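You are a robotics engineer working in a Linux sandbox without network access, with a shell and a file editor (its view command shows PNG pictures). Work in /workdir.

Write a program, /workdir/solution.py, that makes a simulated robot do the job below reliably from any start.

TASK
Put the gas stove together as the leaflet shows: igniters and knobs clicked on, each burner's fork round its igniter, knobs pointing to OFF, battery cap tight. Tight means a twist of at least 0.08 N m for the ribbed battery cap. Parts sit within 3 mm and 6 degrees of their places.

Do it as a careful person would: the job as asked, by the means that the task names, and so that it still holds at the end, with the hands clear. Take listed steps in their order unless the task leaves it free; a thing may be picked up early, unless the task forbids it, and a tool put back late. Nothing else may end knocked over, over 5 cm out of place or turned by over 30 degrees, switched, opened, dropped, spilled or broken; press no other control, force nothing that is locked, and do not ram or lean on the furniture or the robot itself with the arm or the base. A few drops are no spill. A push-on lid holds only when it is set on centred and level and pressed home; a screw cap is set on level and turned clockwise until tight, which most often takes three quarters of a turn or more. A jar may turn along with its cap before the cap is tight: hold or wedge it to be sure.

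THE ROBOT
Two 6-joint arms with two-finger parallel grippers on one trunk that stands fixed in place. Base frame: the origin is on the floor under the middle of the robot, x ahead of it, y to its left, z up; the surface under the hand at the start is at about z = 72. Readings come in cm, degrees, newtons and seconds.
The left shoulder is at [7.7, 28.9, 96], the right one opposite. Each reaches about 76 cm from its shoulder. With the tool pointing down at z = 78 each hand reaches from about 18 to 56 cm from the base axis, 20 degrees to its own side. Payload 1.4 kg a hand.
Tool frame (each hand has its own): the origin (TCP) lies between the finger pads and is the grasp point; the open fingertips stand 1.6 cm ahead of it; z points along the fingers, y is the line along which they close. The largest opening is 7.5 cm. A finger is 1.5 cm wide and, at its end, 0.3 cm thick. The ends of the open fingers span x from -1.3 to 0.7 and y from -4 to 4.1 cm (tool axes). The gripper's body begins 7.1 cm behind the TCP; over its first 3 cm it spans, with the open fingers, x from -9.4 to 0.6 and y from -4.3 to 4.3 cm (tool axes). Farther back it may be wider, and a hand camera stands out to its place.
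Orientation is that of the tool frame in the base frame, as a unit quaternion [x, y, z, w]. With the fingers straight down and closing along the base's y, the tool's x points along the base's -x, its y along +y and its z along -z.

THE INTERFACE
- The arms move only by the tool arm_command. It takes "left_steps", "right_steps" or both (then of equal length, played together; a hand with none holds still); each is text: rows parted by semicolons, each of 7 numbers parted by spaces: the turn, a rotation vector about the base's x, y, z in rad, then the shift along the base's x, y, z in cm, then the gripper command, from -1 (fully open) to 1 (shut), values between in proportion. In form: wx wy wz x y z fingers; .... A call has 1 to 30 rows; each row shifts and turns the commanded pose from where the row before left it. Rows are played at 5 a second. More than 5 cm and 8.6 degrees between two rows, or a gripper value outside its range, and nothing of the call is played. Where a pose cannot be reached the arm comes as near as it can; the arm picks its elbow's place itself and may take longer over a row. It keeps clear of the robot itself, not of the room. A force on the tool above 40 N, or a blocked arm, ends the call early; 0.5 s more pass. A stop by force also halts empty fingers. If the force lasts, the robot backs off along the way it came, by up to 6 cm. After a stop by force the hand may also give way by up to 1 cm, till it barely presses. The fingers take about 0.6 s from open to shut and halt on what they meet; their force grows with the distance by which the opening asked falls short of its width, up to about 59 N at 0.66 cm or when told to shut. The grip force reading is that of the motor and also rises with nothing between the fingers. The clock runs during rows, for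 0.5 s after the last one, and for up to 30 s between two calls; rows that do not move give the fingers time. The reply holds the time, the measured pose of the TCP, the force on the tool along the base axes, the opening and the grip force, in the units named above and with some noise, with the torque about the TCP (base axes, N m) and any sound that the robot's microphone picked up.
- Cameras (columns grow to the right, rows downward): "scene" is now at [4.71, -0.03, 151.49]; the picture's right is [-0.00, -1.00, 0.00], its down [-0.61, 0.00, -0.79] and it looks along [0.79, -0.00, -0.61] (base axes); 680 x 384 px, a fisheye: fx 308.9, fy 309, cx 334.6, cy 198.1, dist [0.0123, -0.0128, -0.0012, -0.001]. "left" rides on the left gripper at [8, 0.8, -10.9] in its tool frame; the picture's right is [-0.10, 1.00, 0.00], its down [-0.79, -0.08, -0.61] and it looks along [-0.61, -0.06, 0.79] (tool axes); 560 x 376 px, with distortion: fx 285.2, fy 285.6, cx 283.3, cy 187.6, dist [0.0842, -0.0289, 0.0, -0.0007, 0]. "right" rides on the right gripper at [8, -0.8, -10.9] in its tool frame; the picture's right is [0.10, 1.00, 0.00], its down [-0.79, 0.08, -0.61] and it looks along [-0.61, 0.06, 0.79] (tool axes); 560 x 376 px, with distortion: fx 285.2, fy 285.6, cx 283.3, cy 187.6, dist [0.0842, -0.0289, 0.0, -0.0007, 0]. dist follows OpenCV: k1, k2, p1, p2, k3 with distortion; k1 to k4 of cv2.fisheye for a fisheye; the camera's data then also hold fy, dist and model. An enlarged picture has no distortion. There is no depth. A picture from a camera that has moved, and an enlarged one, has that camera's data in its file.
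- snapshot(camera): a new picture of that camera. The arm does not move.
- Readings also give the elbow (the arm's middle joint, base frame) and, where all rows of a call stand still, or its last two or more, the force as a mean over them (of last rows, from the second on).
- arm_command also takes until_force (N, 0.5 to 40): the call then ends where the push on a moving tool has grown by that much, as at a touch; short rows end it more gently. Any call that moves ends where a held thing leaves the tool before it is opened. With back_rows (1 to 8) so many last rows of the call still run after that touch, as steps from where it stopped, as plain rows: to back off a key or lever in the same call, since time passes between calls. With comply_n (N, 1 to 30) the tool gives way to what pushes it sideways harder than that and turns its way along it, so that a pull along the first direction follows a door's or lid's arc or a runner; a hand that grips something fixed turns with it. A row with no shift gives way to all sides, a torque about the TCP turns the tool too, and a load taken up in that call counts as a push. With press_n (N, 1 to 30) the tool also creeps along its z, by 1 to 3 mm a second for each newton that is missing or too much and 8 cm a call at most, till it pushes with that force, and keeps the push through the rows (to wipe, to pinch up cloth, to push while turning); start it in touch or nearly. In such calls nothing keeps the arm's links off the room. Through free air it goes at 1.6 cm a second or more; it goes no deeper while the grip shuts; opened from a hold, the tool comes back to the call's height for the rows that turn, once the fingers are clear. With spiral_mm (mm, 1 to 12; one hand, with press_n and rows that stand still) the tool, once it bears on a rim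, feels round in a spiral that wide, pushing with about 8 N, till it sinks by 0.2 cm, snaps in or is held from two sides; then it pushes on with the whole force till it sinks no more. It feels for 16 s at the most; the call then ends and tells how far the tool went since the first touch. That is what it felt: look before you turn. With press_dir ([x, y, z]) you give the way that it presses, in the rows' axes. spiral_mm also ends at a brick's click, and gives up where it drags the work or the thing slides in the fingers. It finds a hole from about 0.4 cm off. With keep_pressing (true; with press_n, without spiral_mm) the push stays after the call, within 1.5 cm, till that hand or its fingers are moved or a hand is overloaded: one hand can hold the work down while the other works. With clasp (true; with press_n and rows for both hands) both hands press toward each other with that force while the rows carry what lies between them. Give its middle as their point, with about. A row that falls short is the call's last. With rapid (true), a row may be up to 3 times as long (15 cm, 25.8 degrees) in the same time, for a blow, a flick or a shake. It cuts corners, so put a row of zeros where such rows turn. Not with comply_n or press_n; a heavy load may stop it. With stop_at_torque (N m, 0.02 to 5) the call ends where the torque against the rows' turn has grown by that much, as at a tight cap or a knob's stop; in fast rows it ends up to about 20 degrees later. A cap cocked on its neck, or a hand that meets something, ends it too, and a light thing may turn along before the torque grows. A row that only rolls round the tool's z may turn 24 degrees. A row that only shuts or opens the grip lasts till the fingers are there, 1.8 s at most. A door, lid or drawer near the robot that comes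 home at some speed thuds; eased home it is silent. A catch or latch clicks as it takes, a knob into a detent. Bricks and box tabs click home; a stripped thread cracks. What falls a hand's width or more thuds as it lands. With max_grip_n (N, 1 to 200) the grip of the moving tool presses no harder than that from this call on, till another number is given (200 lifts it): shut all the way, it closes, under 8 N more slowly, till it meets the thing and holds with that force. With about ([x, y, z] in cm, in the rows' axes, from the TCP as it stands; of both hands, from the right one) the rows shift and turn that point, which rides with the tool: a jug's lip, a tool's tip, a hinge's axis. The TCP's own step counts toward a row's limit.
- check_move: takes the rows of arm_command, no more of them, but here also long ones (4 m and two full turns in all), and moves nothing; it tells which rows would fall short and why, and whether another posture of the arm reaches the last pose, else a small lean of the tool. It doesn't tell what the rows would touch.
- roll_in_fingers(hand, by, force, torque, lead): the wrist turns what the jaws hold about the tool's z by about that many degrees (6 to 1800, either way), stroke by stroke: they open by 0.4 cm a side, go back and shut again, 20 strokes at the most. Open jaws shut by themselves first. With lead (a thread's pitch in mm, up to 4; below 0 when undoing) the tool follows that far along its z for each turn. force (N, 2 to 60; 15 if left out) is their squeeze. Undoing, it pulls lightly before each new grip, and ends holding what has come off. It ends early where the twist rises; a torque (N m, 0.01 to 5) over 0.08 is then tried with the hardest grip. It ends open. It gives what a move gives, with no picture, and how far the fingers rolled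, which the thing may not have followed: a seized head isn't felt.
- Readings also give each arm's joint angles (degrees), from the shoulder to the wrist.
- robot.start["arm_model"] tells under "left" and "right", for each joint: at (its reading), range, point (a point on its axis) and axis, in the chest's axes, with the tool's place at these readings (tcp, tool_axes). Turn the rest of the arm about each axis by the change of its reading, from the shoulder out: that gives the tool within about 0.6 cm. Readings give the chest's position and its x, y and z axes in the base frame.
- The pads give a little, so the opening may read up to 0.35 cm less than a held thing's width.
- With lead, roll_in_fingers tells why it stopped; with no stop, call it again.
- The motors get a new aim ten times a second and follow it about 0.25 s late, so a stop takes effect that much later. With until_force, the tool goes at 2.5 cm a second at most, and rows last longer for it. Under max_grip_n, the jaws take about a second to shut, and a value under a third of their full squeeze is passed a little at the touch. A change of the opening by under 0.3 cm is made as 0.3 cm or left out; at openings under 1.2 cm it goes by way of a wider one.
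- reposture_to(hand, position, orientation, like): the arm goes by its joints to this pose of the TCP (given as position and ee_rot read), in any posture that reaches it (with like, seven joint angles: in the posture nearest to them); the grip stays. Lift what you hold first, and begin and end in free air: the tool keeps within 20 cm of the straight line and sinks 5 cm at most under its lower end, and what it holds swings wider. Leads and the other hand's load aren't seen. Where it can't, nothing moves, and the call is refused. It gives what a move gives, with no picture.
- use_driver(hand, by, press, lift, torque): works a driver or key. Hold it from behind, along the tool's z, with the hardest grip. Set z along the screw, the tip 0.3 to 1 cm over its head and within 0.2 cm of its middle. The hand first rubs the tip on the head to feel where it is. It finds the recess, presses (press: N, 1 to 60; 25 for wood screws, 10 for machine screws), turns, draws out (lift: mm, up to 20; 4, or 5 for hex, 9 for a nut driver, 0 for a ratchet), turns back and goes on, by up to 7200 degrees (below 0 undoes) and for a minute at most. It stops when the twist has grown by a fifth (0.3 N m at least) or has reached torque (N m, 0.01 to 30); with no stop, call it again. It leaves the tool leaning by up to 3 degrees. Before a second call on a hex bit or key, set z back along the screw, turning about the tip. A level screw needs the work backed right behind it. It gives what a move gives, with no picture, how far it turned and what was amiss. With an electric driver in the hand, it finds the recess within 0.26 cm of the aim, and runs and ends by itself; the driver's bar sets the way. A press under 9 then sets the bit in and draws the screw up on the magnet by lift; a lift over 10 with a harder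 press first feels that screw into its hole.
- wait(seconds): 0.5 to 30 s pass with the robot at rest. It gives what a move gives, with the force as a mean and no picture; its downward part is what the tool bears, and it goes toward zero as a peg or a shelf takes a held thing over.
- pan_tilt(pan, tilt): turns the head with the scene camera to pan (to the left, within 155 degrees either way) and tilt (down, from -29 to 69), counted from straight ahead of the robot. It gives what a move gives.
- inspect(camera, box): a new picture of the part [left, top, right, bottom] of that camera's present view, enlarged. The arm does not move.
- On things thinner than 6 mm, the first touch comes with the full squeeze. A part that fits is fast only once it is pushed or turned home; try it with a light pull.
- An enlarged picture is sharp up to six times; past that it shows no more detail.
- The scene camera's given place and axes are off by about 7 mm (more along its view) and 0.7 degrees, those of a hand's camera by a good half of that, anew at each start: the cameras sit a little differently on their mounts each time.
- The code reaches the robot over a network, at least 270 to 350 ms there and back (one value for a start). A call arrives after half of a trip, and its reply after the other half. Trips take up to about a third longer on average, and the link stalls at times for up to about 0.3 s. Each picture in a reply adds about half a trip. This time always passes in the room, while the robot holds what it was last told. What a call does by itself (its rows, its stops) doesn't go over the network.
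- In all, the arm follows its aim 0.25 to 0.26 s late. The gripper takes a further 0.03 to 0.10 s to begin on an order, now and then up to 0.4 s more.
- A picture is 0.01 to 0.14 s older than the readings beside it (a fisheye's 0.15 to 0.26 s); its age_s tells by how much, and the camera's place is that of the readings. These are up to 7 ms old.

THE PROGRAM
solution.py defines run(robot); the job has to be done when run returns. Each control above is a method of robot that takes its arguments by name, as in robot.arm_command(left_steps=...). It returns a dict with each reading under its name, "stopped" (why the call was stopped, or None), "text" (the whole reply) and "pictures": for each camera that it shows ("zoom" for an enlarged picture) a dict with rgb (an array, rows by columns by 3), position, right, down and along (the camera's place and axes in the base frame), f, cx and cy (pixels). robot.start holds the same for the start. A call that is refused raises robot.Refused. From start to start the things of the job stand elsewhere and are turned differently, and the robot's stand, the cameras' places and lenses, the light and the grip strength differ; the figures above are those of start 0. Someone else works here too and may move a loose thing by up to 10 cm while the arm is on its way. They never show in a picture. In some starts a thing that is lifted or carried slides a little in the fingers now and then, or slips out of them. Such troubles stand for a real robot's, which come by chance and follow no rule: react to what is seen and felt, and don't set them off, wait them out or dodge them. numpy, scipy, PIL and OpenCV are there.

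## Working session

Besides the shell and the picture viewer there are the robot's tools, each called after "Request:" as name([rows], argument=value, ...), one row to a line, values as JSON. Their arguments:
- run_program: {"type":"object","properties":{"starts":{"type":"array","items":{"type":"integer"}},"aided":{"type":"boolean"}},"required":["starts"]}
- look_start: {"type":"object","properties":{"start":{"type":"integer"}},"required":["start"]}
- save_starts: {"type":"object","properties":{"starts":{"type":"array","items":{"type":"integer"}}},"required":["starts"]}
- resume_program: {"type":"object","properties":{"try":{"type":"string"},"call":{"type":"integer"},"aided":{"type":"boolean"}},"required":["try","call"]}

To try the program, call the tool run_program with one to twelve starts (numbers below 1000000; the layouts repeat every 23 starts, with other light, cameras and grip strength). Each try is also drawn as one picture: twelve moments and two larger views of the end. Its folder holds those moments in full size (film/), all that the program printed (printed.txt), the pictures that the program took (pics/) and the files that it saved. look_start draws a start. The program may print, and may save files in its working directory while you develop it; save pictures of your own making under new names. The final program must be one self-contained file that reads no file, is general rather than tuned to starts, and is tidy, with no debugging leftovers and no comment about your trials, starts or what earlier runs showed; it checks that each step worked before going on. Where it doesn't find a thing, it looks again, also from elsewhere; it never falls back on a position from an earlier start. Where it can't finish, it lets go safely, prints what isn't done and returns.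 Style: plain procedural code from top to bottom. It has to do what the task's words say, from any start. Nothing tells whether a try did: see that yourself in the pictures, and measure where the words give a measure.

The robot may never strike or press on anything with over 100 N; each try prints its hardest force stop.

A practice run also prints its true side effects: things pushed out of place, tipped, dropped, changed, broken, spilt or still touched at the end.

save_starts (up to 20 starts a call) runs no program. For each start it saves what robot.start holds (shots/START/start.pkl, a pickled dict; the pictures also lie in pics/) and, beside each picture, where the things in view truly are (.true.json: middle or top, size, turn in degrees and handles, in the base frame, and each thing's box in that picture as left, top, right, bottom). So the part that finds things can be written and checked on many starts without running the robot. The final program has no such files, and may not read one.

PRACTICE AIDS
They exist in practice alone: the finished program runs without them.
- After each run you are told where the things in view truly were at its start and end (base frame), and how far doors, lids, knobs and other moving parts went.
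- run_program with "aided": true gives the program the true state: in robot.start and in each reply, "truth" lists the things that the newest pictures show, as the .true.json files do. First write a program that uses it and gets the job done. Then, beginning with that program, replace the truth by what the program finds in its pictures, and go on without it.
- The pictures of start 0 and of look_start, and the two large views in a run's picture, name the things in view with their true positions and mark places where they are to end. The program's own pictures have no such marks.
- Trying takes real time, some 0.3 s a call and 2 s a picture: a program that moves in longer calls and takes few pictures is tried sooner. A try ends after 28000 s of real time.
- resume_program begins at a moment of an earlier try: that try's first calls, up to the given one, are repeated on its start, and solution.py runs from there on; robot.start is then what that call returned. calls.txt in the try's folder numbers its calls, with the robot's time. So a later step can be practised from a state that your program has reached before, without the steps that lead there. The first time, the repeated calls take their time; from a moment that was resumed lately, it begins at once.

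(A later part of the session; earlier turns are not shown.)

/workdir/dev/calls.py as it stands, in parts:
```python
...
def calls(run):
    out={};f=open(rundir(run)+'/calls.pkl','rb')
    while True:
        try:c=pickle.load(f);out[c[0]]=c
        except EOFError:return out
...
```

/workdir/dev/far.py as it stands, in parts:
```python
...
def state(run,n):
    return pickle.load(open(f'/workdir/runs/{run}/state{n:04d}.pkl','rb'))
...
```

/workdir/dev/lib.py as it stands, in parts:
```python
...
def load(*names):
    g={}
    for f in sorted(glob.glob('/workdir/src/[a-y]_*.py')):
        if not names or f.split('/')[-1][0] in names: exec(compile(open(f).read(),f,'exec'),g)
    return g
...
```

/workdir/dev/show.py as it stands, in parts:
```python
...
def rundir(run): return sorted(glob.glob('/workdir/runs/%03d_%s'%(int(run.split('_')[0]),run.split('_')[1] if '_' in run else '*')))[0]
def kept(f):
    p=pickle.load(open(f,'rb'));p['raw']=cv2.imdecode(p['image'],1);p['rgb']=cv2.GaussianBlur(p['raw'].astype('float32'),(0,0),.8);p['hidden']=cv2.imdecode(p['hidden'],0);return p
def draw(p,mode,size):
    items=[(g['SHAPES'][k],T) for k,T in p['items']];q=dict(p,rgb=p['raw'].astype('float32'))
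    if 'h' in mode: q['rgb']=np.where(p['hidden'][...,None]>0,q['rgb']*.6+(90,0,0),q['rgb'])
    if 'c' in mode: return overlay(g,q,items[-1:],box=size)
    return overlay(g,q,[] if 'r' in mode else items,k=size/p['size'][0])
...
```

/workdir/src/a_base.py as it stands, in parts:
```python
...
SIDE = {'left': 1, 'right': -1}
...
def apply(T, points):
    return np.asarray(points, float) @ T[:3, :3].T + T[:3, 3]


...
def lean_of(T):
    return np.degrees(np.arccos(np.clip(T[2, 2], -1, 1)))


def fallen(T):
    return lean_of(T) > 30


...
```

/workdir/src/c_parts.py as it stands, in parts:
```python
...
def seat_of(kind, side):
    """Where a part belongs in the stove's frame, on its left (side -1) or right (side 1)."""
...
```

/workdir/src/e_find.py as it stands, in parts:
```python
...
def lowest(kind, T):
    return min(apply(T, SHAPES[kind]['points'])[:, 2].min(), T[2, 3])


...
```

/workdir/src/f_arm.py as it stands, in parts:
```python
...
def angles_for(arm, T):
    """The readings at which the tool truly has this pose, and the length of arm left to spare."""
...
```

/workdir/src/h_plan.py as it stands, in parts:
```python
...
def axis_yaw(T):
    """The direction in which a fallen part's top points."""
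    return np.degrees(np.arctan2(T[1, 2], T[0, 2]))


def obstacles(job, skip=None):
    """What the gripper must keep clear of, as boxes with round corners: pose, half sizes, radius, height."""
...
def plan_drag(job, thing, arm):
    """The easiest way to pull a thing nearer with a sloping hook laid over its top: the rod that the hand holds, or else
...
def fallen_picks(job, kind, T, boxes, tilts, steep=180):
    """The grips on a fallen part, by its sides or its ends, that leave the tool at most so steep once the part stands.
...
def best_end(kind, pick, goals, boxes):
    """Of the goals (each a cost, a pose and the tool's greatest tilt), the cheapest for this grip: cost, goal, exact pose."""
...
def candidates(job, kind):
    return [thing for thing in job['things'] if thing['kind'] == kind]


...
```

```bash
cd /workdir; cat dev/log.sh; dev/log.sh 38_start0 97 205 2 | cut -c1-170 | awk '!/fallen/ || ($4>0.5)' | head -120
```

```text
#!/bin/bash
# log.sh RUN from to [levels]
awk -F'|' -v a=$2 -v b=$3 -v L=${4:-1} '{split($2,x," "); if (x[1]>=a && x[1]<=b && $1<=L) print substr($2,1,165)}' /workdir/runs/0$1/notes.txt | grep -v "sighting" | sed 's/ (the readings are.*//; s/; the commanded pose.*//; s/\(stove 0[.0-9]* \[[^]]*\]\).*/\1/'
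97 seated igniter 0.89 [0.71,-0.31,0.01,-0.01,0.01,0.04]
97    truth 
97 ==  1 igniter 1 t 324
97 plan igniter False 35.65 right 35.00
101 thing igniter 0.97 [0.04,-0.14,0.,0.25,-1.41,-0.06] 0.94
101 plan igniter False 51.00 right 35.00
103 thing igniter 0.95 [0.24,0.46,0.,-0.2,0.12,0.] 0.94
105 thing igniter 0.89 [0.07,0.1,0.,-0.,0.01,-0.05] 0.89
105 settled 0 off 0.04 dz -1.02 turn [-0.55,1.58,0.04]
106 down [-0.29,-0.47,-0.05,0.05,-0.02,0.01] [-1.7,-0.9,1.2]
108 gripped 0.92 [-0.35,-0.32,0.31,-0.04,0.04,-0.] gap -0.02
112 HEARD heard: crash
112 SETBACK DEV SLIP igniter from [40.8  0.8 72.9]
124 scene 0.98 [-0.01,-0.42,-0.01,-0.03,-0.01,0.67]
124 fallen igniter 0.74 3.41 [66.75,-8.6,78.73] 89.81 [0.97,0.22] 0.01
124 fallen igniter 0.75 3.37 [66.68,-8.67,78.61] 90.11 [-0.98,-0.22] -0.11
124 fallen igniter 0.80 3.98 [63.83,21.69,78.7] 90.12 [1.,0.01] -0.02
124 fallen igniter 0.67 2.56 [66.7,11.83,78.58] 89.68 [0.85,0.52] -0.15
124 fallen igniter 0.71 2.84 [67.53,1.56,78.51] 90.05 [-0.94,0.35] -0.21
124 fallen igniter 0.76 3.37 [67.56,1.56,78.54] 89.90 [0.94,-0.34] -0.19
124 fallen igniter 0.63 1.85 [66.51,1.81,79.05] 90.42 [0.97,-0.23] 0.35
124 fallen igniter 0.78 3.71 [63.62,21.66,78.84] 90.05 [1.,0.02] 0.12
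124 fallen igniter 0.66 2.56 [50.95,14.96,78.8] 90.18 [-0.95,0.32] 0.09
124 fallen igniter 0.69 2.81 [63.8,21.69,78.66] 89.73 [-1.,0.] -0.07
124 fallen igniter 0.57 1.57 [52.6,21.09,78.83] 90.00 [-0.41,-0.91] 0.11
124 fallen igniter 0.83 4.28 [66.48,-8.71,78.67] 90.20 [0.99,0.17] -0.04
124 fallen igniter 0.66 2.21 [66.91,-8.39,79.01] 90.19 [-0.94,-0.33] 0.30
124 fallen igniter 0.56 1.61 [61.18,-13.99,72.56] 89.88 [0.16,-0.99] 0.04
124 fallen igniter 0.53 1.30 [55.41,-9.97,78.73] 90.01 [-0.53,0.85] 0.01
124 fallen igniter 0.58 0.81 [75.17,-10.69,79.57] 89.76 [0.02,-1.] 0.84
135 lost [] 1
138 fallen igniter 0.74 3.15 [67.22,-5.58,78.86] 89.50 [0.98,-0.19] 0.13
138 fallen igniter 0.56 1.57 [67.41,-5.71,78.68] 90.38 [-0.99,0.17] -0.02
141 lost [] 1
143 fallen igniter 0.61 1.74 [71.6,-12.85,72.84] 89.77 [0.98,0.19] 0.31
143 fallen igniter 0.53 1.14 [70.16,-3.16,78.89] 89.89 [-0.3,0.95] 0.17
147 fallen igniter 0.53 0.70 [74.99,-13.78,73.03] 90.31 [-0.05,1.] 0.52
147 lost [] 1
150 lost [] 1
152 fallen igniter 0.58 1.71 [69.84,13.56,78.59] 90.29 [0.24,0.97] -0.11
152 fallen igniter 0.53 1.20 [62.65,-0.67,78.65] 89.71 [-0.1,0.99] -0.08
152 fallen igniter 0.54 0.70 [63.11,-0.75,78.19] 90.26 [1.,-0.01] -0.52
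152 fallen igniter 0.56 1.40 [60.12,-1.23,78.9] 89.60 [0.15,0.99] 0.17
157 fallen igniter 0.54 1.13 [63.48,1.02,78.44] 91.72 [0.89,0.45] -0.20
157 fallen igniter 0.51 0.84 [63.34,0.91,78.57] 89.75 [-0.9,-0.44] -0.15
160 lost [] 1
162 fallen igniter 0.68 2.69 [64.7,10.15,78.71] 89.76 [1.,0.06] -0.01
162 fallen igniter 0.58 1.67 [64.16,10.14,78.78] 90.00 [-1.,-0.08] 0.06
162 fallen igniter 0.58 1.41 [70.69,-13.76,72.75] 90.12 [0.69,-0.73] 0.24
162 fallen igniter 0.65 2.23 [70.39,-13.45,72.72] 89.86 [-0.65,0.76] 0.19
162 fallen igniter 0.51 0.82 [62.29,-2.76,78.54] 90.11 [-0.92,0.38] -0.17
167 fallen igniter 0.56 0.35 [74.49,-13.95,73.5] 90.17 [-0.09,1.] 0.99
167 lost [] 1
169 fallen igniter 0.63 2.08 [58.8,17.29,78.59] 89.74 [0.16,0.99] -0.14
169 fallen igniter 0.59 1.76 [67.09,27.1,72.38] 90.03 [0.03,1.] -0.14
169 fallen igniter 0.56 1.06 [71.99,-12.66,72.13] 90.17 [1.,0.08] -0.39
169 fallen igniter 0.68 2.72 [60.66,26.08,72.49] 89.94 [-0.05,-1.] -0.03
169 fallen igniter 0.71 2.97 [70.6,-12.88,72.53] 90.00 [0.99,0.12] 0.02
169 fallen igniter 0.82 3.37 [75.04,32.28,72.94] 89.85 [0.66,0.75] 0.42
169 fallen igniter 0.57 1.06 [59.49,26.25,71.98] 90.67 [0.26,-0.97] -0.51
169 fallen igniter 0.66 2.46 [59.54,26.59,72.61] 89.74 [-0.91,-0.42] 0.08
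172 fallen igniter 0.56 0.17 [58.78,26.63,77.55] 90.01 [1.,0.08] -1.16
172 fallen igniter 0.57 0.42 [58.67,26.64,77.7] 90.26 [-1.,-0.09] -1.01
172 fallen igniter 0.53 0.98 [56.86,26.63,78.51] 89.82 [1.,0.07] -0.21
172 fallen igniter 0.53 0.40 [56.82,26.54,78.04] 90.12 [-1.,-0.09] -0.68
175 fallen igniter 0.55 0.15 [74.37,-13.99,73.58] 90.02 [-0.08,1.] 1.06
178 lost [] 1
181 fallen igniter 0.59 1.88 [67.75,-7.36,78.69] 90.22 [-0.18,-0.98] -0.02
181 fallen igniter 0.67 2.62 [70.11,-6.21,78.72] 90.12 [0.28,0.96] 0.01
181 fallen igniter 0.56 1.05 [60.22,-9.24,79.18] 89.87 [0.07,-1.] 0.46
181 fallen igniter 0.69 1.76 [71.84,-13.21,73.44] 89.77 [0.97,0.26] 0.91
187 lost [] 1
190 fallen igniter 0.54 -0.25 [72.09,26.8,71.2] 89.78 [-0.99,-0.15] -1.32
190 fallen igniter 0.51 0.45 [63.33,26.7,71.99] 90.31 [-0.99,-0.1] -0.52
190 fallen igniter 0.60 1.56 [70.85,27.44,72.16] 90.28 [1.,-0.03] -0.35
192 fallen igniter 0.52 0.84 [60.6,26.21,72.83] 89.52 [0.99,0.1] 0.29
192 fallen igniter 0.66 2.05 [66.91,26.69,72.12] 89.59 [1.,0.09] -0.41
192 fallen igniter 0.66 2.44 [62.26,26.33,72.63] 90.29 [-1.,-0.09] 0.12
192 fallen igniter 0.68 2.74 [62.03,26.29,72.49] 89.89 [1.,0.09] -0.03
192 fallen igniter 0.65 2.10 [67.25,26.73,72.21] 90.56 [-1.,-0.1] -0.29
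192 fallen igniter 0.63 2.23 [60.3,26.13,72.51] 89.98 [-1.,-0.09] -0.01
192 fallen igniter 0.60 1.65 [63.62,26.4,72.23] 90.32 [-0.99,-0.11] -0.27
192 fallen igniter 0.65 2.08 [65.34,26.56,72.2] 90.18 [-1.,-0.09] -0.31
192 FOUND igniter False [62.03,26.29,72.49] 89.89 [1.,0.09]
192 lost [] 0
192 plan igniter True 359.12 left 114.89
194 thing igniter 0.58 [0.05,-0.51,-0.95,0.27,-0.1,-0.15] 0.33
196 thing igniter 0.62 [-0.01,0.04,0.12,0.02,-0.06,-0.16] 0.18
201 settled 5 off 0.05 dz -6.76 turn [2.04,6.61,1.44]
204 down [-2.31,-5.31,-1.48,1.83,-0.09,6.22] [-14.6,1.6,17.]
204 SETBACK the fingers do not get round the igniter
```

View /workdir/runs/038_start0/film.png

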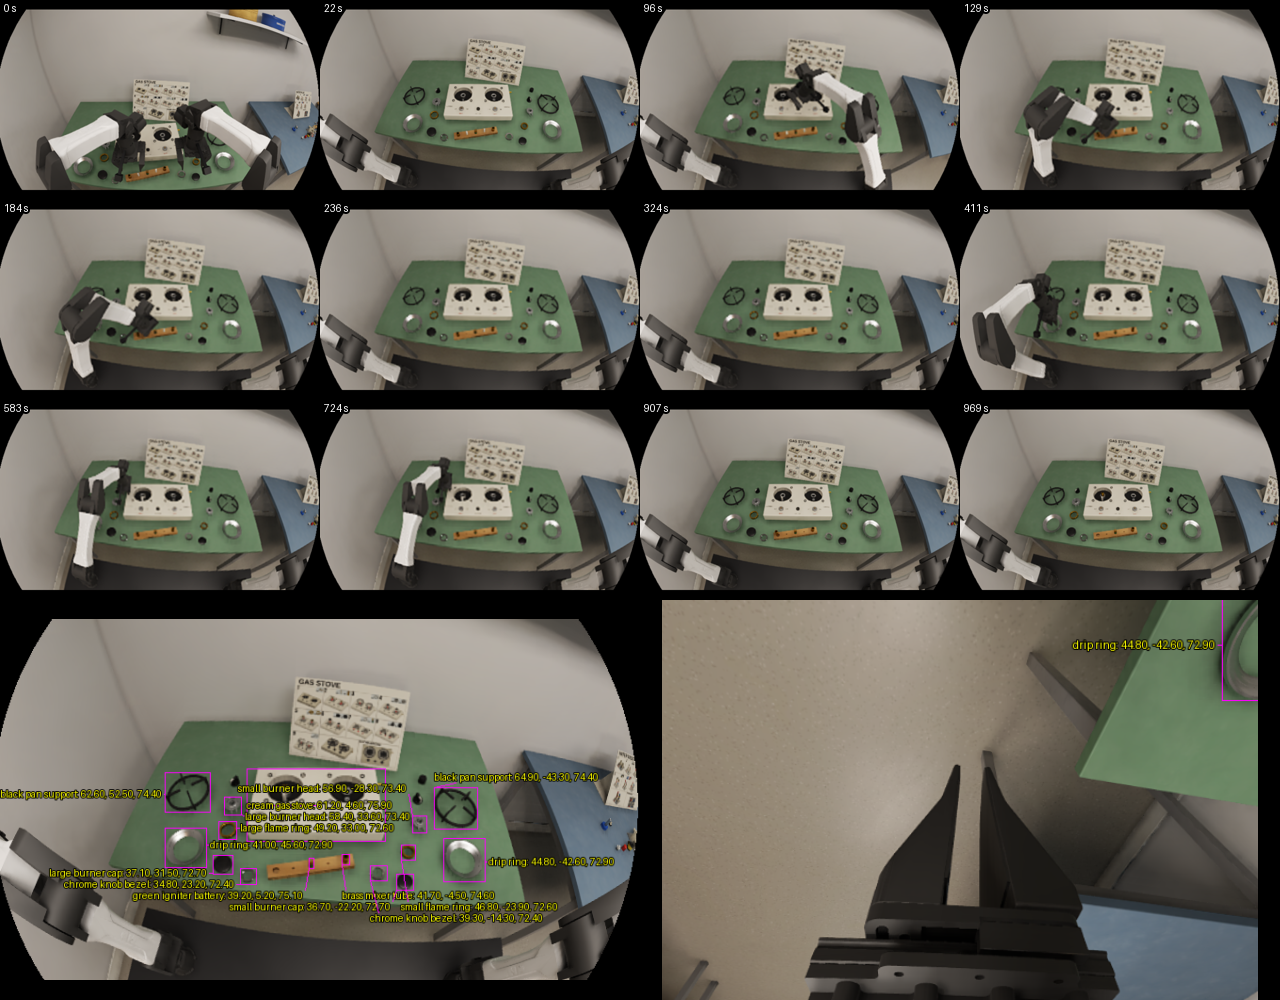

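```bash
cd /workdir; grep -h "HEARD" runs/038_*/notes.txt | grep -v "snap" | head -20; for s in 0 3 5 6; do echo "-- $s"; grep -B12 FOUND runs/038_start$s/notes.txt | awk '/FOUND/{print; n=0; next} /fallen/{ if ($4>0.6) print "    ", $0}' | cut -c1-130; done
```

```text
1|112 HEARD heard: crash
1|340 HEARD heard: thud
1|127 HEARD heard: thud
1|195 HEARD heard: thud
1|190 HEARD heard: thud
1|527 HEARD heard: thud
1|187 HEARD heard: thud
1|298 HEARD heard: thud
-- 0
     2|65 fallen igniter 0.89 4.30 [38.03,10.68,75.65] 0.26 [0.,-0.] 0.35
     2|65 fallen igniter 0.96 2.71 [40.69,10.46,72.46] 90.04 [0.27,-0.96] -0.05
     2|65 fallen igniter 0.96 2.65 [41.56,7.48,72.37] 89.93 [-0.27,0.96] -0.15
0|65 FOUND igniter True [38.03,10.68,75.65] 0.26 [0.,-0.]
     2|192 fallen igniter 0.66 2.05 [66.91,26.69,72.12] 89.59 [1.,0.09] -0.41
     2|192 fallen igniter 0.66 2.44 [62.26,26.33,72.63] 90.29 [-1.,-0.09] 0.12
     2|192 fallen igniter 0.68 2.74 [62.03,26.29,72.49] 89.89 [1.,0.09] -0.03
     2|192 fallen igniter 0.65 2.10 [67.25,26.73,72.21] 90.56 [-1.,-0.1] -0.29
     2|192 fallen igniter 0.63 2.23 [60.3,26.13,72.51] 89.98 [-1.,-0.09] -0.01
     2|192 fallen igniter 0.65 2.08 [65.34,26.56,72.2] 90.18 [-1.,-0.09] -0.31
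0|192 FOUND igniter False [62.03,26.29,72.49] 89.89 [1.,0.09]
     2|352 fallen mixer tube 0.49 0.76 [73.27,-16.9,72.72] 90.30 [-0.06,1.] -0.17
     2|354 fallen mixer tube 0.97 4.94 [37.89,15.52,75.2] 1.85 [0.03,-0.02] 0.81
     2|354 fallen mixer tube 0.99 6.76 [37.54,15.72,75.85] 1.31 [0.02,-0.01] -0.15
     2|354 fallen mixer tube 0.62 1.97 [37.77,15.62,74.82] 89.93 [0.9,-0.43] -0.08
     2|354 fallen mixer tube 0.84 2.59 [39.21,14.96,72.73] 90.01 [-0.9,0.43] -0.17
     2|354 fallen mixer tube 0.48 0.49 [36.04,16.7,74.72] 89.91 [0.97,0.25] -0.18
     2|354 fallen mixer tube 0.47 0.39 [37.51,12.4,74.64] 89.88 [0.52,0.85] -0.26
     2|354 fallen mixer tube 0.48 0.55 [38.7,11.71,74.76] 89.98 [0.26,-0.97] -0.14
     2|354 fallen mixer tube 0.59 1.37 [38.2,15.03,74.4] 89.26 [-0.98,0.19] -0.53
     2|354 fallen mixer tube 0.35 -0.69 [41.23,12.95,72.66] 90.58 [-0.38,0.93] -0.22
     2|354 fallen mixer tube 0.47 0.77 [35.71,15.38,74.91] 90.43 [-0.25,0.97] 0.02
0|354 FOUND mixer tube False [37.54,15.72,75.85] 1.31 [0.02,-0.01]
-- 3
     2|62 fallen mixer tube 0.46 0.11 [35.45,-7.64,73.59] 0.93 [0.01,0.01] -0.41
     2|64 fallen mixer tube 0.71 2.45 [36.57,-5.33,74.95] 0.85 [0.01,0.01] 0.57
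     2|64 fallen mixer tube 0.98 5.81 [37.2,-4.81,75.67] 0.68 [0.01,0.] -0.33
     2|64 fallen mixer tube 0.60 1.82 [37.72,-4.4,74.73] 89.82 [0.8,0.6] -0.18
     2|64 fallen mixer tube 0.54 1.53 [36.53,-5.31,74.76] 90.95 [-0.79,-0.62] -0.11
     2|64 fallen mixer tube 0.60 1.76 [36.44,-5.37,74.97] 90.06 [0.79,0.61] 0.07
     2|64 fallen mixer tube 0.92 5.47 [36.71,-5.22,76.43] 0.25 [0.,0.] 0.43
     2|64 fallen mixer tube 0.37 -0.33 [35.67,-7.28,72.83] 89.97 [0.93,-0.36] -0.07
     2|64 fallen mixer tube 0.36 -0.37 [35.66,-7.41,72.87] 90.10 [1.,0.08] -0.03
     2|64 fallen mixer tube 0.53 0.50 [34.22,-4.74,75.5] 89.91 [0.14,0.99] 0.60
     2|64 fallen mixer tube 0.44 -0.14 [35.33,-7.66,73.32] 89.36 [-1.,0.09] 0.40
0|64 FOUND mixer tube False [37.2,-4.81,75.67] 0.68 [0.01,0.]
     2|139 fallen battery 0.66 3.00 [65.34,-20.85,72.56] 90.83 [-0.02,1.] -0.11
     2|141 fallen battery 0.89 5.75 [46.31,-13.34,80.38] 0.42 [0.01,0.] -0.24
0|141 FOUND battery False [46.31,-13.34,80.38] 0.42 [0.01,0.]
     2|207 fallen battery cap 0.43 0.28 [64.74,-11.47,79.74] 90.03 [-0.99,0.15] 0.04
     2|209 fallen battery cap 0.25 -2.02 [46.45,9.21,79.22] 0.28 [-0.,0.] -0.19
     2|209 fallen battery cap 0.94 6.12 [42.28,8.51,73.47] 90.00 [-1.,-0.01] -0.03
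     2|209 fallen battery cap 0.64 3.32 [42.37,8.52,73.5] 89.42 [1.,0.02] -0.01
     2|209 fallen battery cap 0.49 0.81 [42.5,8.75,73.47] 0.22 [0.,-0.] 0.17
     2|209 fallen battery cap 0.51 0.90 [42.73,8.81,73.28] 89.76 [-0.39,0.92] -0.22
     2|209 fallen battery cap 0.54 1.89 [42.54,8.85,73.57] 89.46 [0.32,-0.95] 0.06
     2|209 fallen battery cap 0.50 0.27 [41.18,5.95,74.05] 90.82 [0.05,1.] 0.57
     2|209 fallen battery cap 0.44 0.36 [42.14,8.31,73.54] 89.90 [-0.86,0.5] 0.04
     2|209 fallen battery cap 0.44 0.53 [42.15,8.95,73.35] 179.45 [0.,-0.01] 0.05
     2|209 fallen battery cap 0.58 2.66 [38.88,9.07,75.51] 90.59 [0.68,0.74] 0.02
0|209 FOUND battery cap False [42.28,8.51,73.47] 90.00 [-1.,-0.01]
-- 5
     2|209 fallen mixer tube 0.53 1.15 [52.39,-5.72,79.07] 90.10 [0.45,-0.89] -0.02
     2|211 fallen mixer tube 0.53 -0.31 [43.32,9.03,73.12] 0.20 [0.,-0.] -1.29
     2|211 fallen mixer tube 0.66 2.31 [46.64,6.55,75.16] 90.41 [0.91,-0.42] 0.28
     2|211 fallen mixer tube 0.47 0.58 [42.83,10.5,74.92] 89.85 [1.,-0.04] 0.02
     2|211 fallen mixer tube 0.37 -0.34 [45.97,8.13,74.84] 89.83 [-0.3,-0.95] -0.07
     2|211 fallen mixer tube 0.42 -0.46 [43.31,10.37,74.46] 89.15 [-1.,0.05] -0.47
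     2|211 fallen mixer tube 0.52 1.38 [44.24,9.52,74.9] 89.87 [0.04,1.] -0.00
     2|211 fallen mixer tube 0.42 -0.30 [42.3,9.34,75.23] 90.33 [0.05,1.] 0.34
     2|211 fallen mixer tube 0.50 0.66 [42.34,9.32,75.13] 89.92 [-0.04,-1.] 0.23
     2|211 fallen mixer tube 0.34 -0.99 [44.59,7.89,74.73] 89.57 [-0.74,0.67] -0.19
     2|211 fallen mixer tube 0.40 -0.01 [42.5,10.36,74.91] 90.22 [-0.52,0.85] 0.02
0|211 FOUND mixer tube False [46.64,6.55,75.16] 89.59 [-0.91,0.42]
     2|259 fallen igniter 0.69 2.18 [75.06,23.62,71.99] 89.98 [0.91,-0.42] -0.53
     2|261 fallen igniter 0.67 2.48 [74.34,21.87,72.48] 89.64 [1.,-0.] -0.05
     2|261 fallen igniter 0.63 1.95 [74.15,21.76,72.23] 90.60 [-1.,-0.01] -0.26
     2|261 fallen igniter 0.64 1.72 [75.76,21.7,72.05] 89.67 [-1.,0.01] -0.48
0|261 FOUND igniter False [74.34,21.87,72.48] 89.64 [1.,-0.]
     2|278 fallen mixer tube 0.63 1.99 [70.79,-20.33,72.36] 90.66 [0.03,1.] -0.52
     2|280 fallen mixer tube 0.59 1.70 [46.75,6.72,75.49] 89.70 [-0.94,0.35] 0.33
     2|280 fallen mixer tube 0.71 1.65 [47.66,6.01,73.94] 89.73 [0.91,-0.41] 1.03
     2|280 fallen mixer tube 0.67 1.80 [46.69,6.73,75.54] 89.99 [0.91,-0.41] 0.64
     2|280 fallen mixer tube 0.58 0.38 [47.62,6.04,74.] 90.60 [-0.92,0.4] 1.12
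     2|280 fallen mixer tube 0.34 -1.02 [48.3,5.9,73.81] 1.90 [0.02,0.03] -0.19
     2|280 fallen mixer tube 0.31 -1.04 [44.52,9.31,74.84] 91.42 [0.05,1.] -0.01
     2|280 fallen mixer tube 0.72 1.81 [47.53,8.5,72.45] 89.88 [-0.01,-1.] -0.46
     2|280 fallen mixer tube 0.36 -0.47 [46.18,8.14,74.85] 89.86 [-0.29,-0.96] -0.06
     2|280 fallen mixer tube 0.35 -0.71 [44.93,8.79,74.77] 90.26 [-0.99,0.12] -0.12
     2|280 fallen mixer tube 0.47 0.40 [44.17,4.44,75.14] 89.82 [-0.04,-1.] 0.24
0|280 FOUND mixer tube False [47.53,8.5,72.45] 90.12 [0.01,1.]
     2|539 fallen battery 0.67 2.90 [71.02,-20.6,72.39] 90.69 [0.01,1.] -0.28
     2|541 fallen battery 0.82 4.96 [32.19,-2.36,72.52] 91.27 [0.55,-0.84] -0.13
0|541 FOUND battery False [32.19,-2.36,72.52] 91.27 [0.55,-0.84]
-- 6
     2|75 fallen igniter 0.75 3.38 [60.31,-8.72,78.69] 90.41 [-0.83,0.56] -0.01
     2|77 fallen igniter 0.94 5.15 [42.,9.3,72.44] 90.08 [0.94,0.35] -0.07
     2|77 fallen igniter 0.74 3.33 [42.29,9.51,72.64] 90.14 [-0.93,-0.36] 0.13
0|77 FOUND igniter False [42.,9.3,72.44] 90.08 [0.94,0.35]
     2|199 fallen mixer tube 0.66 1.89 [45.25,-4.55,72.59] 90.13 [0.78,-0.63] -0.30
     2|201 fallen mixer tube 0.40 -0.46 [41.69,-4.28,73.95] 0.79 [0.01,-0.01] -0.41
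     2|201 fallen mixer tube 0.58 1.95 [40.74,-5.11,74.77] 91.33 [0.35,-0.94] -0.08
     2|201 fallen mixer tube 0.65 2.11 [44.24,-4.8,74.76] 89.98 [0.83,0.55] -0.14
     2|201 fallen mixer tube 0.60 1.83 [44.59,-4.58,74.58] 88.40 [-0.83,-0.56] -0.38
     2|201 fallen mixer tube 0.59 1.53 [40.69,-4.84,74.67] 90.04 [-0.34,0.94] -0.23
     2|201 fallen mixer tube 0.57 1.51 [41.19,-1.68,74.96] 90.01 [-0.34,0.94] 0.06
     2|201 fallen mixer tube 0.93 4.69 [44.36,-4.75,74.84] 1.38 [0.02,0.01] 0.84
     2|201 fallen mixer tube 0.34 -0.84 [44.38,-4.29,72.64] 89.86 [-0.96,-0.28] -0.27
     2|201 fallen mixer tube 0.54 1.22 [42.62,-3.69,75.18] 89.39 [-0.83,-0.55] 0.26
     2|201 fallen mixer tube 0.69 2.01 [42.83,-5.35,72.92] 89.91 [0.94,0.34] 0.02
0|201 FOUND mixer tube False [44.36,-4.75,74.84] 1.38 [0.02,0.01]
     2|315 fallen battery cap 0.00 -4.54 [50.93,1.45,79.39] 0.07 [-0.,-0.] 0.00
     2|315 fallen battery cap 0.86 5.03 [43.75,13.71,73.4] 89.07 [-0.99,-0.12] -0.12
     2|315 fallen battery cap 0.45 0.66 [43.8,13.73,73.49] 89.69 [0.99,0.13] -0.02
     2|315 fallen battery cap 0.50 1.19 [43.92,13.94,73.3] 0.28 [0.,0.] 0.00
     2|315 fallen battery cap 0.42 -0.45 [43.4,14.18,73.92] 90.87 [-0.24,0.97] 0.44
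     2|315 fallen battery cap 0.48 0.85 [43.84,14.12,73.64] 89.34 [0.42,-0.91] 0.12
     2|315 fallen battery cap 0.37 -0.62 [43.7,14.11,73.27] 89.86 [-0.84,0.54] -0.23
     2|315 fallen battery cap 0.40 0.02 [43.71,13.96,73.48] 90.17 [0.96,-0.28] -0.02
     2|315 fallen battery cap 0.36 -0.79 [43.71,13.82,73.4] 179.22 [0.01,-0.] 0.10
     2|315 fallen battery cap 0.51 1.09 [43.6,13.87,73.59] 89.64 [-0.95,-0.31] 0.08
0|315 FOUND battery cap False [43.75,13.71,73.4] 89.07 [-0.99,-0.12]
```

```bash
cd /workdir; dev/log.sh 38_start6 77 174 1 | cut -c1-150; dev/log.sh 38_start6 224 284 1 | cut -c1-150
```

```text
77 FOUND igniter False [42.,9.3,72.44] 90.08 [0.94,0.35]
77 lost [] 0
77 plan igniter True 110.20 left 105.08
79 thing igniter 0.80 [-0.17,0.46,-0.32,-0.08,0.02,0.01] 0.46
81 thing igniter 0.87 [0.04,-0.08,0.06,-0.02,0.09,0.03] 0.49
83 down [0.37,0.15,-0.46,-0.04,-0.1,0.04] [-2.9,1.6,2.3]
85 gripped 0.90 [0.29,-0.02,-0.43,-0.03,0.05,0.03] gap -2.42
92 ==  fetched t 331
92 plan igniter True 96.23 left 85.00
94 thing igniter 0.79 [1.14,0.,-0.2,-0.11,-0.15,-0.09] 0.43
96 thing igniter 0.80 [0.9,0.07,-0.12,-0.02,0.03,0.05] 0.48
99 down [-1.13,0.05,0.34,0.04,0.04,0.1] [-2.7,0.9,3.6]
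101 gripped 0.92 [-0.16,0.89,0.33,-0.03,0.01,0.08] gap -2.46
107 ==  fetched t 357
107 plan igniter True 96.29 left 85.00
109 thing igniter 0.86 [0.88,0.,0.41,-0.06,-0.18,-0.09] 0.44
111 thing igniter 0.78 [0.94,0.05,-0.11,-0.06,0.09,0.02] 0.45
112 down [-1.07,-0.26,0.42,0.07,0.02,0.11] [-1.1,0.8,3.8]
114 gripped 0.92 [-0.12,0.91,0.58,-0.11,0.03,0.09] gap -2.43
120 ==  fetched t 384
120 plan igniter True 96.28 left 85.00
122 thing igniter 0.83 [1.08,0.,0.57,-0.12,-0.07,-0.07] 0.45
124 thing igniter 0.79 [0.96,0.02,-0.07,-0.03,0.06,0.03] 0.48
125 down [-1.21,-0.02,0.62,0.11,0.09,0.11] [-0.5,0.7,2.4]
127 gripped 0.92 [-0.22,1.21,0.6,-0.08,0.01,0.07] gap -2.46
133 ==  fetched t 413
133 plan igniter True 96.28 left 85.00
135 thing igniter 0.83 [1.21,0.01,0.8,-0.81,-0.1,-0.05] 0.47
135 plan igniter True 95.63 left 86.22
137 thing igniter 0.85 [0.59,0.01,-0.01,-0.02,-0.01,0.01] 0.48
139 thing igniter 0.77 [0.57,0.08,-0.16,-0.03,0.1,0.04] 0.52
140 down [-0.83,-0.09,0.54,0.11,0.09,0.08] [-1.2,0.5,1.1]
142 gripped 0.92 [0.03,0.83,0.55,-0.12,-0.08,0.04] gap -2.46
148 ==  fetched t 445
148 plan igniter False 51.33 left 50.00
150 thing igniter 0.90 [-0.11,0.,0.11,-0.21,0.18,-0.1] 0.42
152 thing igniter 0.95 [0.05,0.,0.05,0.08,0.09,-0.] 0.42
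156 down [-0.,-0.78,-0.39,0.28,-0.2,0.35] [-2.8,1.6,2.7]
158 gripped 0.87 [0.74,0.06,0.25,-0.09,-0.31,0.39] gap -2.06
161 held 0.92 [0.03,0.77,-0.05,0.01,0.03,0.05]
162 stove 0.91 [-0.,0.01,-0.03,0.08,0.06,-0.01]
165    aimed off [0.4,0.03,2.3] turn [0.42,-0.94,0.31] F [1.,-0.,-1.] w 0.87 
167 stove 0.85 [0.11,0.13,-0.05,-0.,0.1,-0.09]
167    entered off [-0.36,0.,0.12] turn [0.28,1.35,0.34] F [1.,-1.,4.] w 0.87 
168    pushed 16 off [-0.17,-0.02,0.14] turn [0.41,0.6,0.31] F [-1.,0.,0.] w 0.87 
169 HEARD heard: snap
169    pushed 20 off [-0.07,0.06,0.02] turn [0.29,0.33,0.36] F [-1.,-0.,-1.] w 0.87 
173 stove 0.91 [-0.05,-0.11,-0.01,0.13,0.12,0.08]
174 seated igniter 0.91 [0.24,0.06,-0.01,-0.03,-0.01,-0.01]
174    truth 
174 ==  3 mixer tube 1 t 510
174 plan mixer tube False 46.72 right 45.00
224 seated mixer tube 0.82 [-1.4,-0.89,0.01,0.03,-0.04,-0.02]
224    truth 
224 ==  17 battery cap 0 t 630
224 plan battery cap True 136.07 right 52.00
226 thing battery cap 0.88 [0.14,0.08,-0.,0.2,0.13,-0.08] -0.09
227 STOP stopped in row 8 (right hand): the arm was blocked
227 SETBACK stopped in row 8 (right hand): the arm was blocked
232 plan battery cap True 161.21 right 56.05
234 thing battery cap 0.86 [0.02,-0.1,-0.,0.14,0.65,-0.03] -0.13
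236 thing battery cap 0.81 [0.2,0.29,0.,-0.1,0.02,-0.31] -0.43
238 hook [0.23,1.27,0.32,-0.03,-0.07,0.78]
239 hook low [0.24,1.94,0.23,-0.34,-0.12,-0.21] 1.01
241 dragged [0.08,-1.12,-0.83,-2.73,4.84,-0.65] 0.57 [5.9,-0.2,-2.8]
244 thing battery cap 0.80 [-0.04,-0.09,-0.,2.62,-0.16,0.16] -0.27
244 plan knob True 135.89 right 40.00
246 thing knob 0.83 [0.07,-0.07,1.4,-1.3,-0.01,-0.06] -0.06
246 plan knob True 137.64 right 35.00
248 thing knob 0.83 [-0.02,-0.18,1.,0.09,0.26,0.01] -0.05
250 thing knob 0.81 [0.12,0.15,0.12,-0.04,0.04,-0.02] -0.07
251 down [-0.29,0.11,0.11,0.04,-0.24,-0.06] [-0.6,0.3,3.2]
253 gripped 3.49 [-0.16,-0.13,0.25,0.04,0.25,-0.03] gap -0.08
259 ==  fetched t 743
259 plan battery cap True 94.84 right 60.04
261 thing battery cap 0.78 [0.15,0.11,0.,-0.02,0.25,0.04] -0.23
263 thing battery cap 0.60 [0.26,0.21,0.,0.04,0.07,0.] -0.23
264 hook [-0.11,0.26,-0.3,-0.01,-0.14,0.91]
265 hook low [-0.32,0.78,-0.28,-0.24,-0.24,-0.21] 1.26
268 dragged [0.09,-2.73,-0.16,-5.01,-0.22,0.14] 1.61 [7.6,0.,-2.7]
271 thing battery cap 0.81 [0.05,0.,-0.,2.29,-0.22,0.01] -0.21
271 plan battery cap True 77.11 right 54.00
273 thing battery cap 0.83 [-0.35,-0.08,0.,0.1,-0.37,0.12] -0.10
275 thing battery cap 0.84 [-0.2,0.,0.,0.01,-0.09,0.03] -0.07
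276 down [0.35,0.02,0.04,-0.05,0.19,0.23] [-4.,-0.5,2.8]
278 gripped 2.86 [0.23,0.08,-0.25,0.17,-0.25,0.11] gap 0.20
284 ==  fetched t 817
284 plan battery cap False 21.66 left 20.00
```

```bash
cd /workdir/dev; grep -h "==\|SETBACK\|FOUND" ../runs/038_start5/notes.txt | head -14 | cut -c1-120; python - <<'E'
from fallen import *
import re
for run in ('038_start0','038_start5','038_start6','037_start1','037_start7','037_start9','037_start14'):
    ns=[int(l.split('|')[1].split()[0]) for l in open(f'/workdir/runs/{run}/notes.txt') if 'DEV SLIP igniter' in l or 'DROP igniter' in l]
    f=open(f'/workdir/runs/{run}/calls.pkl','rb');C={}
    while True:
        try: c=pickle.load(f);C[c[0]]=c
        except EOFError: break
    for n in ns:
        if '038' in run:
            r=C[n][3];print(run,n,[(s,r[s+'_position']) for s in SIDE if r[s+'_position'][0]>20],r.get('heard'))
ims=[]
d=rundir('38_start5')
fs=[f for f in sorted(glob.glob(d+'/k*.pkl')) if pickle.load(open(f,'rb'))['tag']=='survey' and int(f.split('/')[-1][1:5])>40]
p=kept(fs[0]);print(fs[0]);ims.append(p['raw'][250:620,100:580,::-1].copy())
for n in (211,280):
    p=kept(glob.glob(d+'/k%04d_*.pkl'%n)[0]);ims.append(cv2.resize(draw(p,'',370),(370,370)))
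cv2.imwrite('/tmp/m.png',np.hstack(ims))
E
```

```text
0|38 ==  1 igniter 1 t 170
0|52 SETBACK DEV SLIP igniter from [43.7 -6.  72.8]
0|177 ==  2 mixer tube -1 t 638
0|191 SETBACK DEV SLIP mixer tube from [44.2  8.5 72.4]
0|211 FOUND mixer tube False [46.64,6.55,75.16] 89.59 [-0.91,0.42]
0|261 FOUND igniter False [74.34,21.87,72.48] 89.64 [1.,-0.]
0|266 SETBACK the mixer tube is not where it was
0|280 FOUND mixer tube False [47.53,8.5,72.45] 90.12 [0.01,1.]
0|296 SETBACK the fingers do not get round the mixer tube
0|317 SETBACK the fingers do not get round the mixer tube
0|338 SETBACK the fingers do not get round the mixer tube
0|359 SETBACK the fingers do not get round the mixer tube
0|380 SETBACK the fingers do not get round the mixer tube
0|401 SETBACK the fingers do not get round the mixer tube
038_start0 52 [('left', [37.0, 11.01, 82.54])] None
038_start0 112 [('right', [38.06, 0.1, 88.1])] crash
038_start5 52 [('right', [46.1, -6.28, 82.63])] None
038_start6 53 [('left', [38.4, 9.47, 88.06])] None
/workdir/runs/038_start5/k0070_23.pkl
```

View /tmp/m.png

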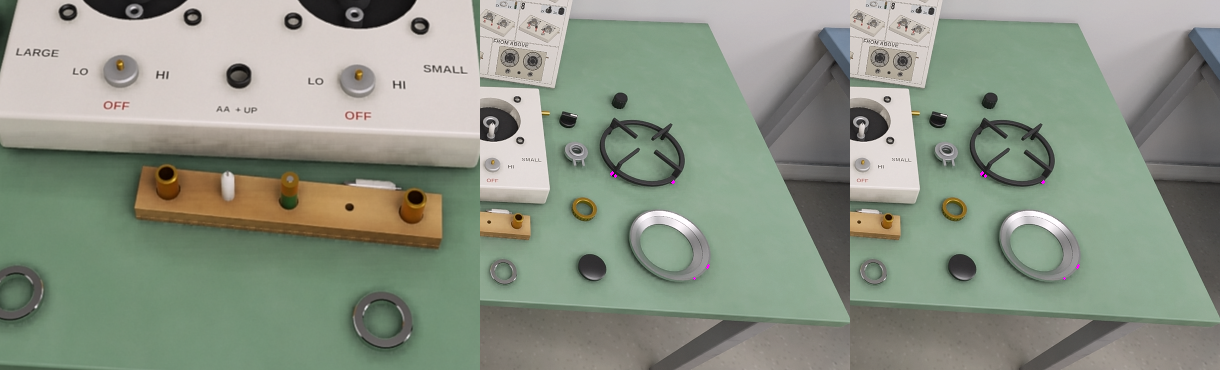

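```bash
cd /workdir/dev; python - <<'E'
from fallen import *
from far import state
job=state('038_start6',107);th=[t for t in job['things'] if fallen(t['pose'])][0];T=th['pose'];print(T.round(2),axis_yaw(T),lowest('igniter',T))
boxes=obstacles(job,th);goal=job['stove']@seat_of('igniter',-1)
for tilt in (-40,-35,55):
    for pk in fallen_picks(job,'igniter',T,boxes,(tilt,),60):
        q,sp=angles_for(pk[1],T@pk[3]);print(tilt,pk[1]['name'],round(pk[0]),q.round(),round(sp,1),round(180-lean_of(pk[3])),best_end('igniter',pk,[(0,goal,55)],boxes)[0])
job=state('038_start6',224);th=candidates(job,'battery cap')[0];arm=job['arms']['right']
p=plan_drag(job,th,arm);print(p['cost'],p['dev']);T=th['pose']@p['grasp'];print(T.round(2),th['pose'][:3,3])
print([(t['kind'],t['pose'][:2,3].round()) for t in job['things'] if t['pose'][1,3]<-15])
print(apply(T,arm['mount'][:3,3]))
f=open('/workdir/runs/038_start6/calls.pkl','rb')
while True:
    c=pickle.load(f)
    if 225<=c[0]<=227: print(c[0],c[1],c[3].get('right_position'),c[3].get('right_wrist_force'),c[3].get('right_elbow'))
    if c[0]>227: break
E
```

```text
[[ 0.000e+00  1.000e+00 -1.000e-02  4.279e+01]
 [-0.000e+00 -1.000e-02 -1.000e+00  2.597e+01]
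 [-1.000e+00  0.000e+00  0.000e+00  7.252e+01]
 [ 0.000e+00  0.000e+00  0.000e+00  1.000e+00]] -90.29756023936542 72.00000000000446
-40 left 255 [ 29.  66.  77.  61. 121. -53.] 7.8 50 5.433242360110805Traceback (most recent call last):
  File "<stdin>", line 7, in <module>
OverflowError: cannot convert float infinity to integer
```

```bash
cd /workdir; ls; ls src dev | head -80; wc -l src/*
```

```text
dev
pics
runs
shots
solution.py
src
start0
dev:
ba.py
body.pkl
build.py
calls.py
crop.py
dry.py
dry2.py
dry3.py
dry3b.py
e1.py
e10.py
e2.py
e3.py
e4.py
e5.py
e6.py
e7.py
e8.py
e9.py
ed.py
explib.py
f2.py
fallen.py
far.py
fingfit.py
harness.py
keys.txt
kin.py
kin0.py
layouts.pkl
lib.py
log.sh
makers.py
mk.sh
mklay.py
mont.py
plan_view.py
r1.py
r2.py
r3.py
r4.py
r5.py
r6.py
r7.py
show.py
src_022
src_023
src_024
src_027
src_032
src_034
src_035
src_037
stove_ba.py
t1.py
t10.py
t11.py
t12.py
t13.py
t14.py
t15.py
t16.py
t17.py
t18.py
t19.py
t2.py
t20.py
t21.py
t22.py
t23.py
t24.py
t25.py
t26.py
t27.py
t28.py
t29.py
t3.py
t30.py
t31.py
    82 src/a_base.py
    88 src/b_shape.py
   165 src/c_parts.py
   141 src/d_vision.py
   215 src/e_find.py
   321 src/f_arm.py
   228 src/g_see.py
   308 src/h_plan.py
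   368 src/i_handle.py
   113 src/z_run.py
  2029 total
```

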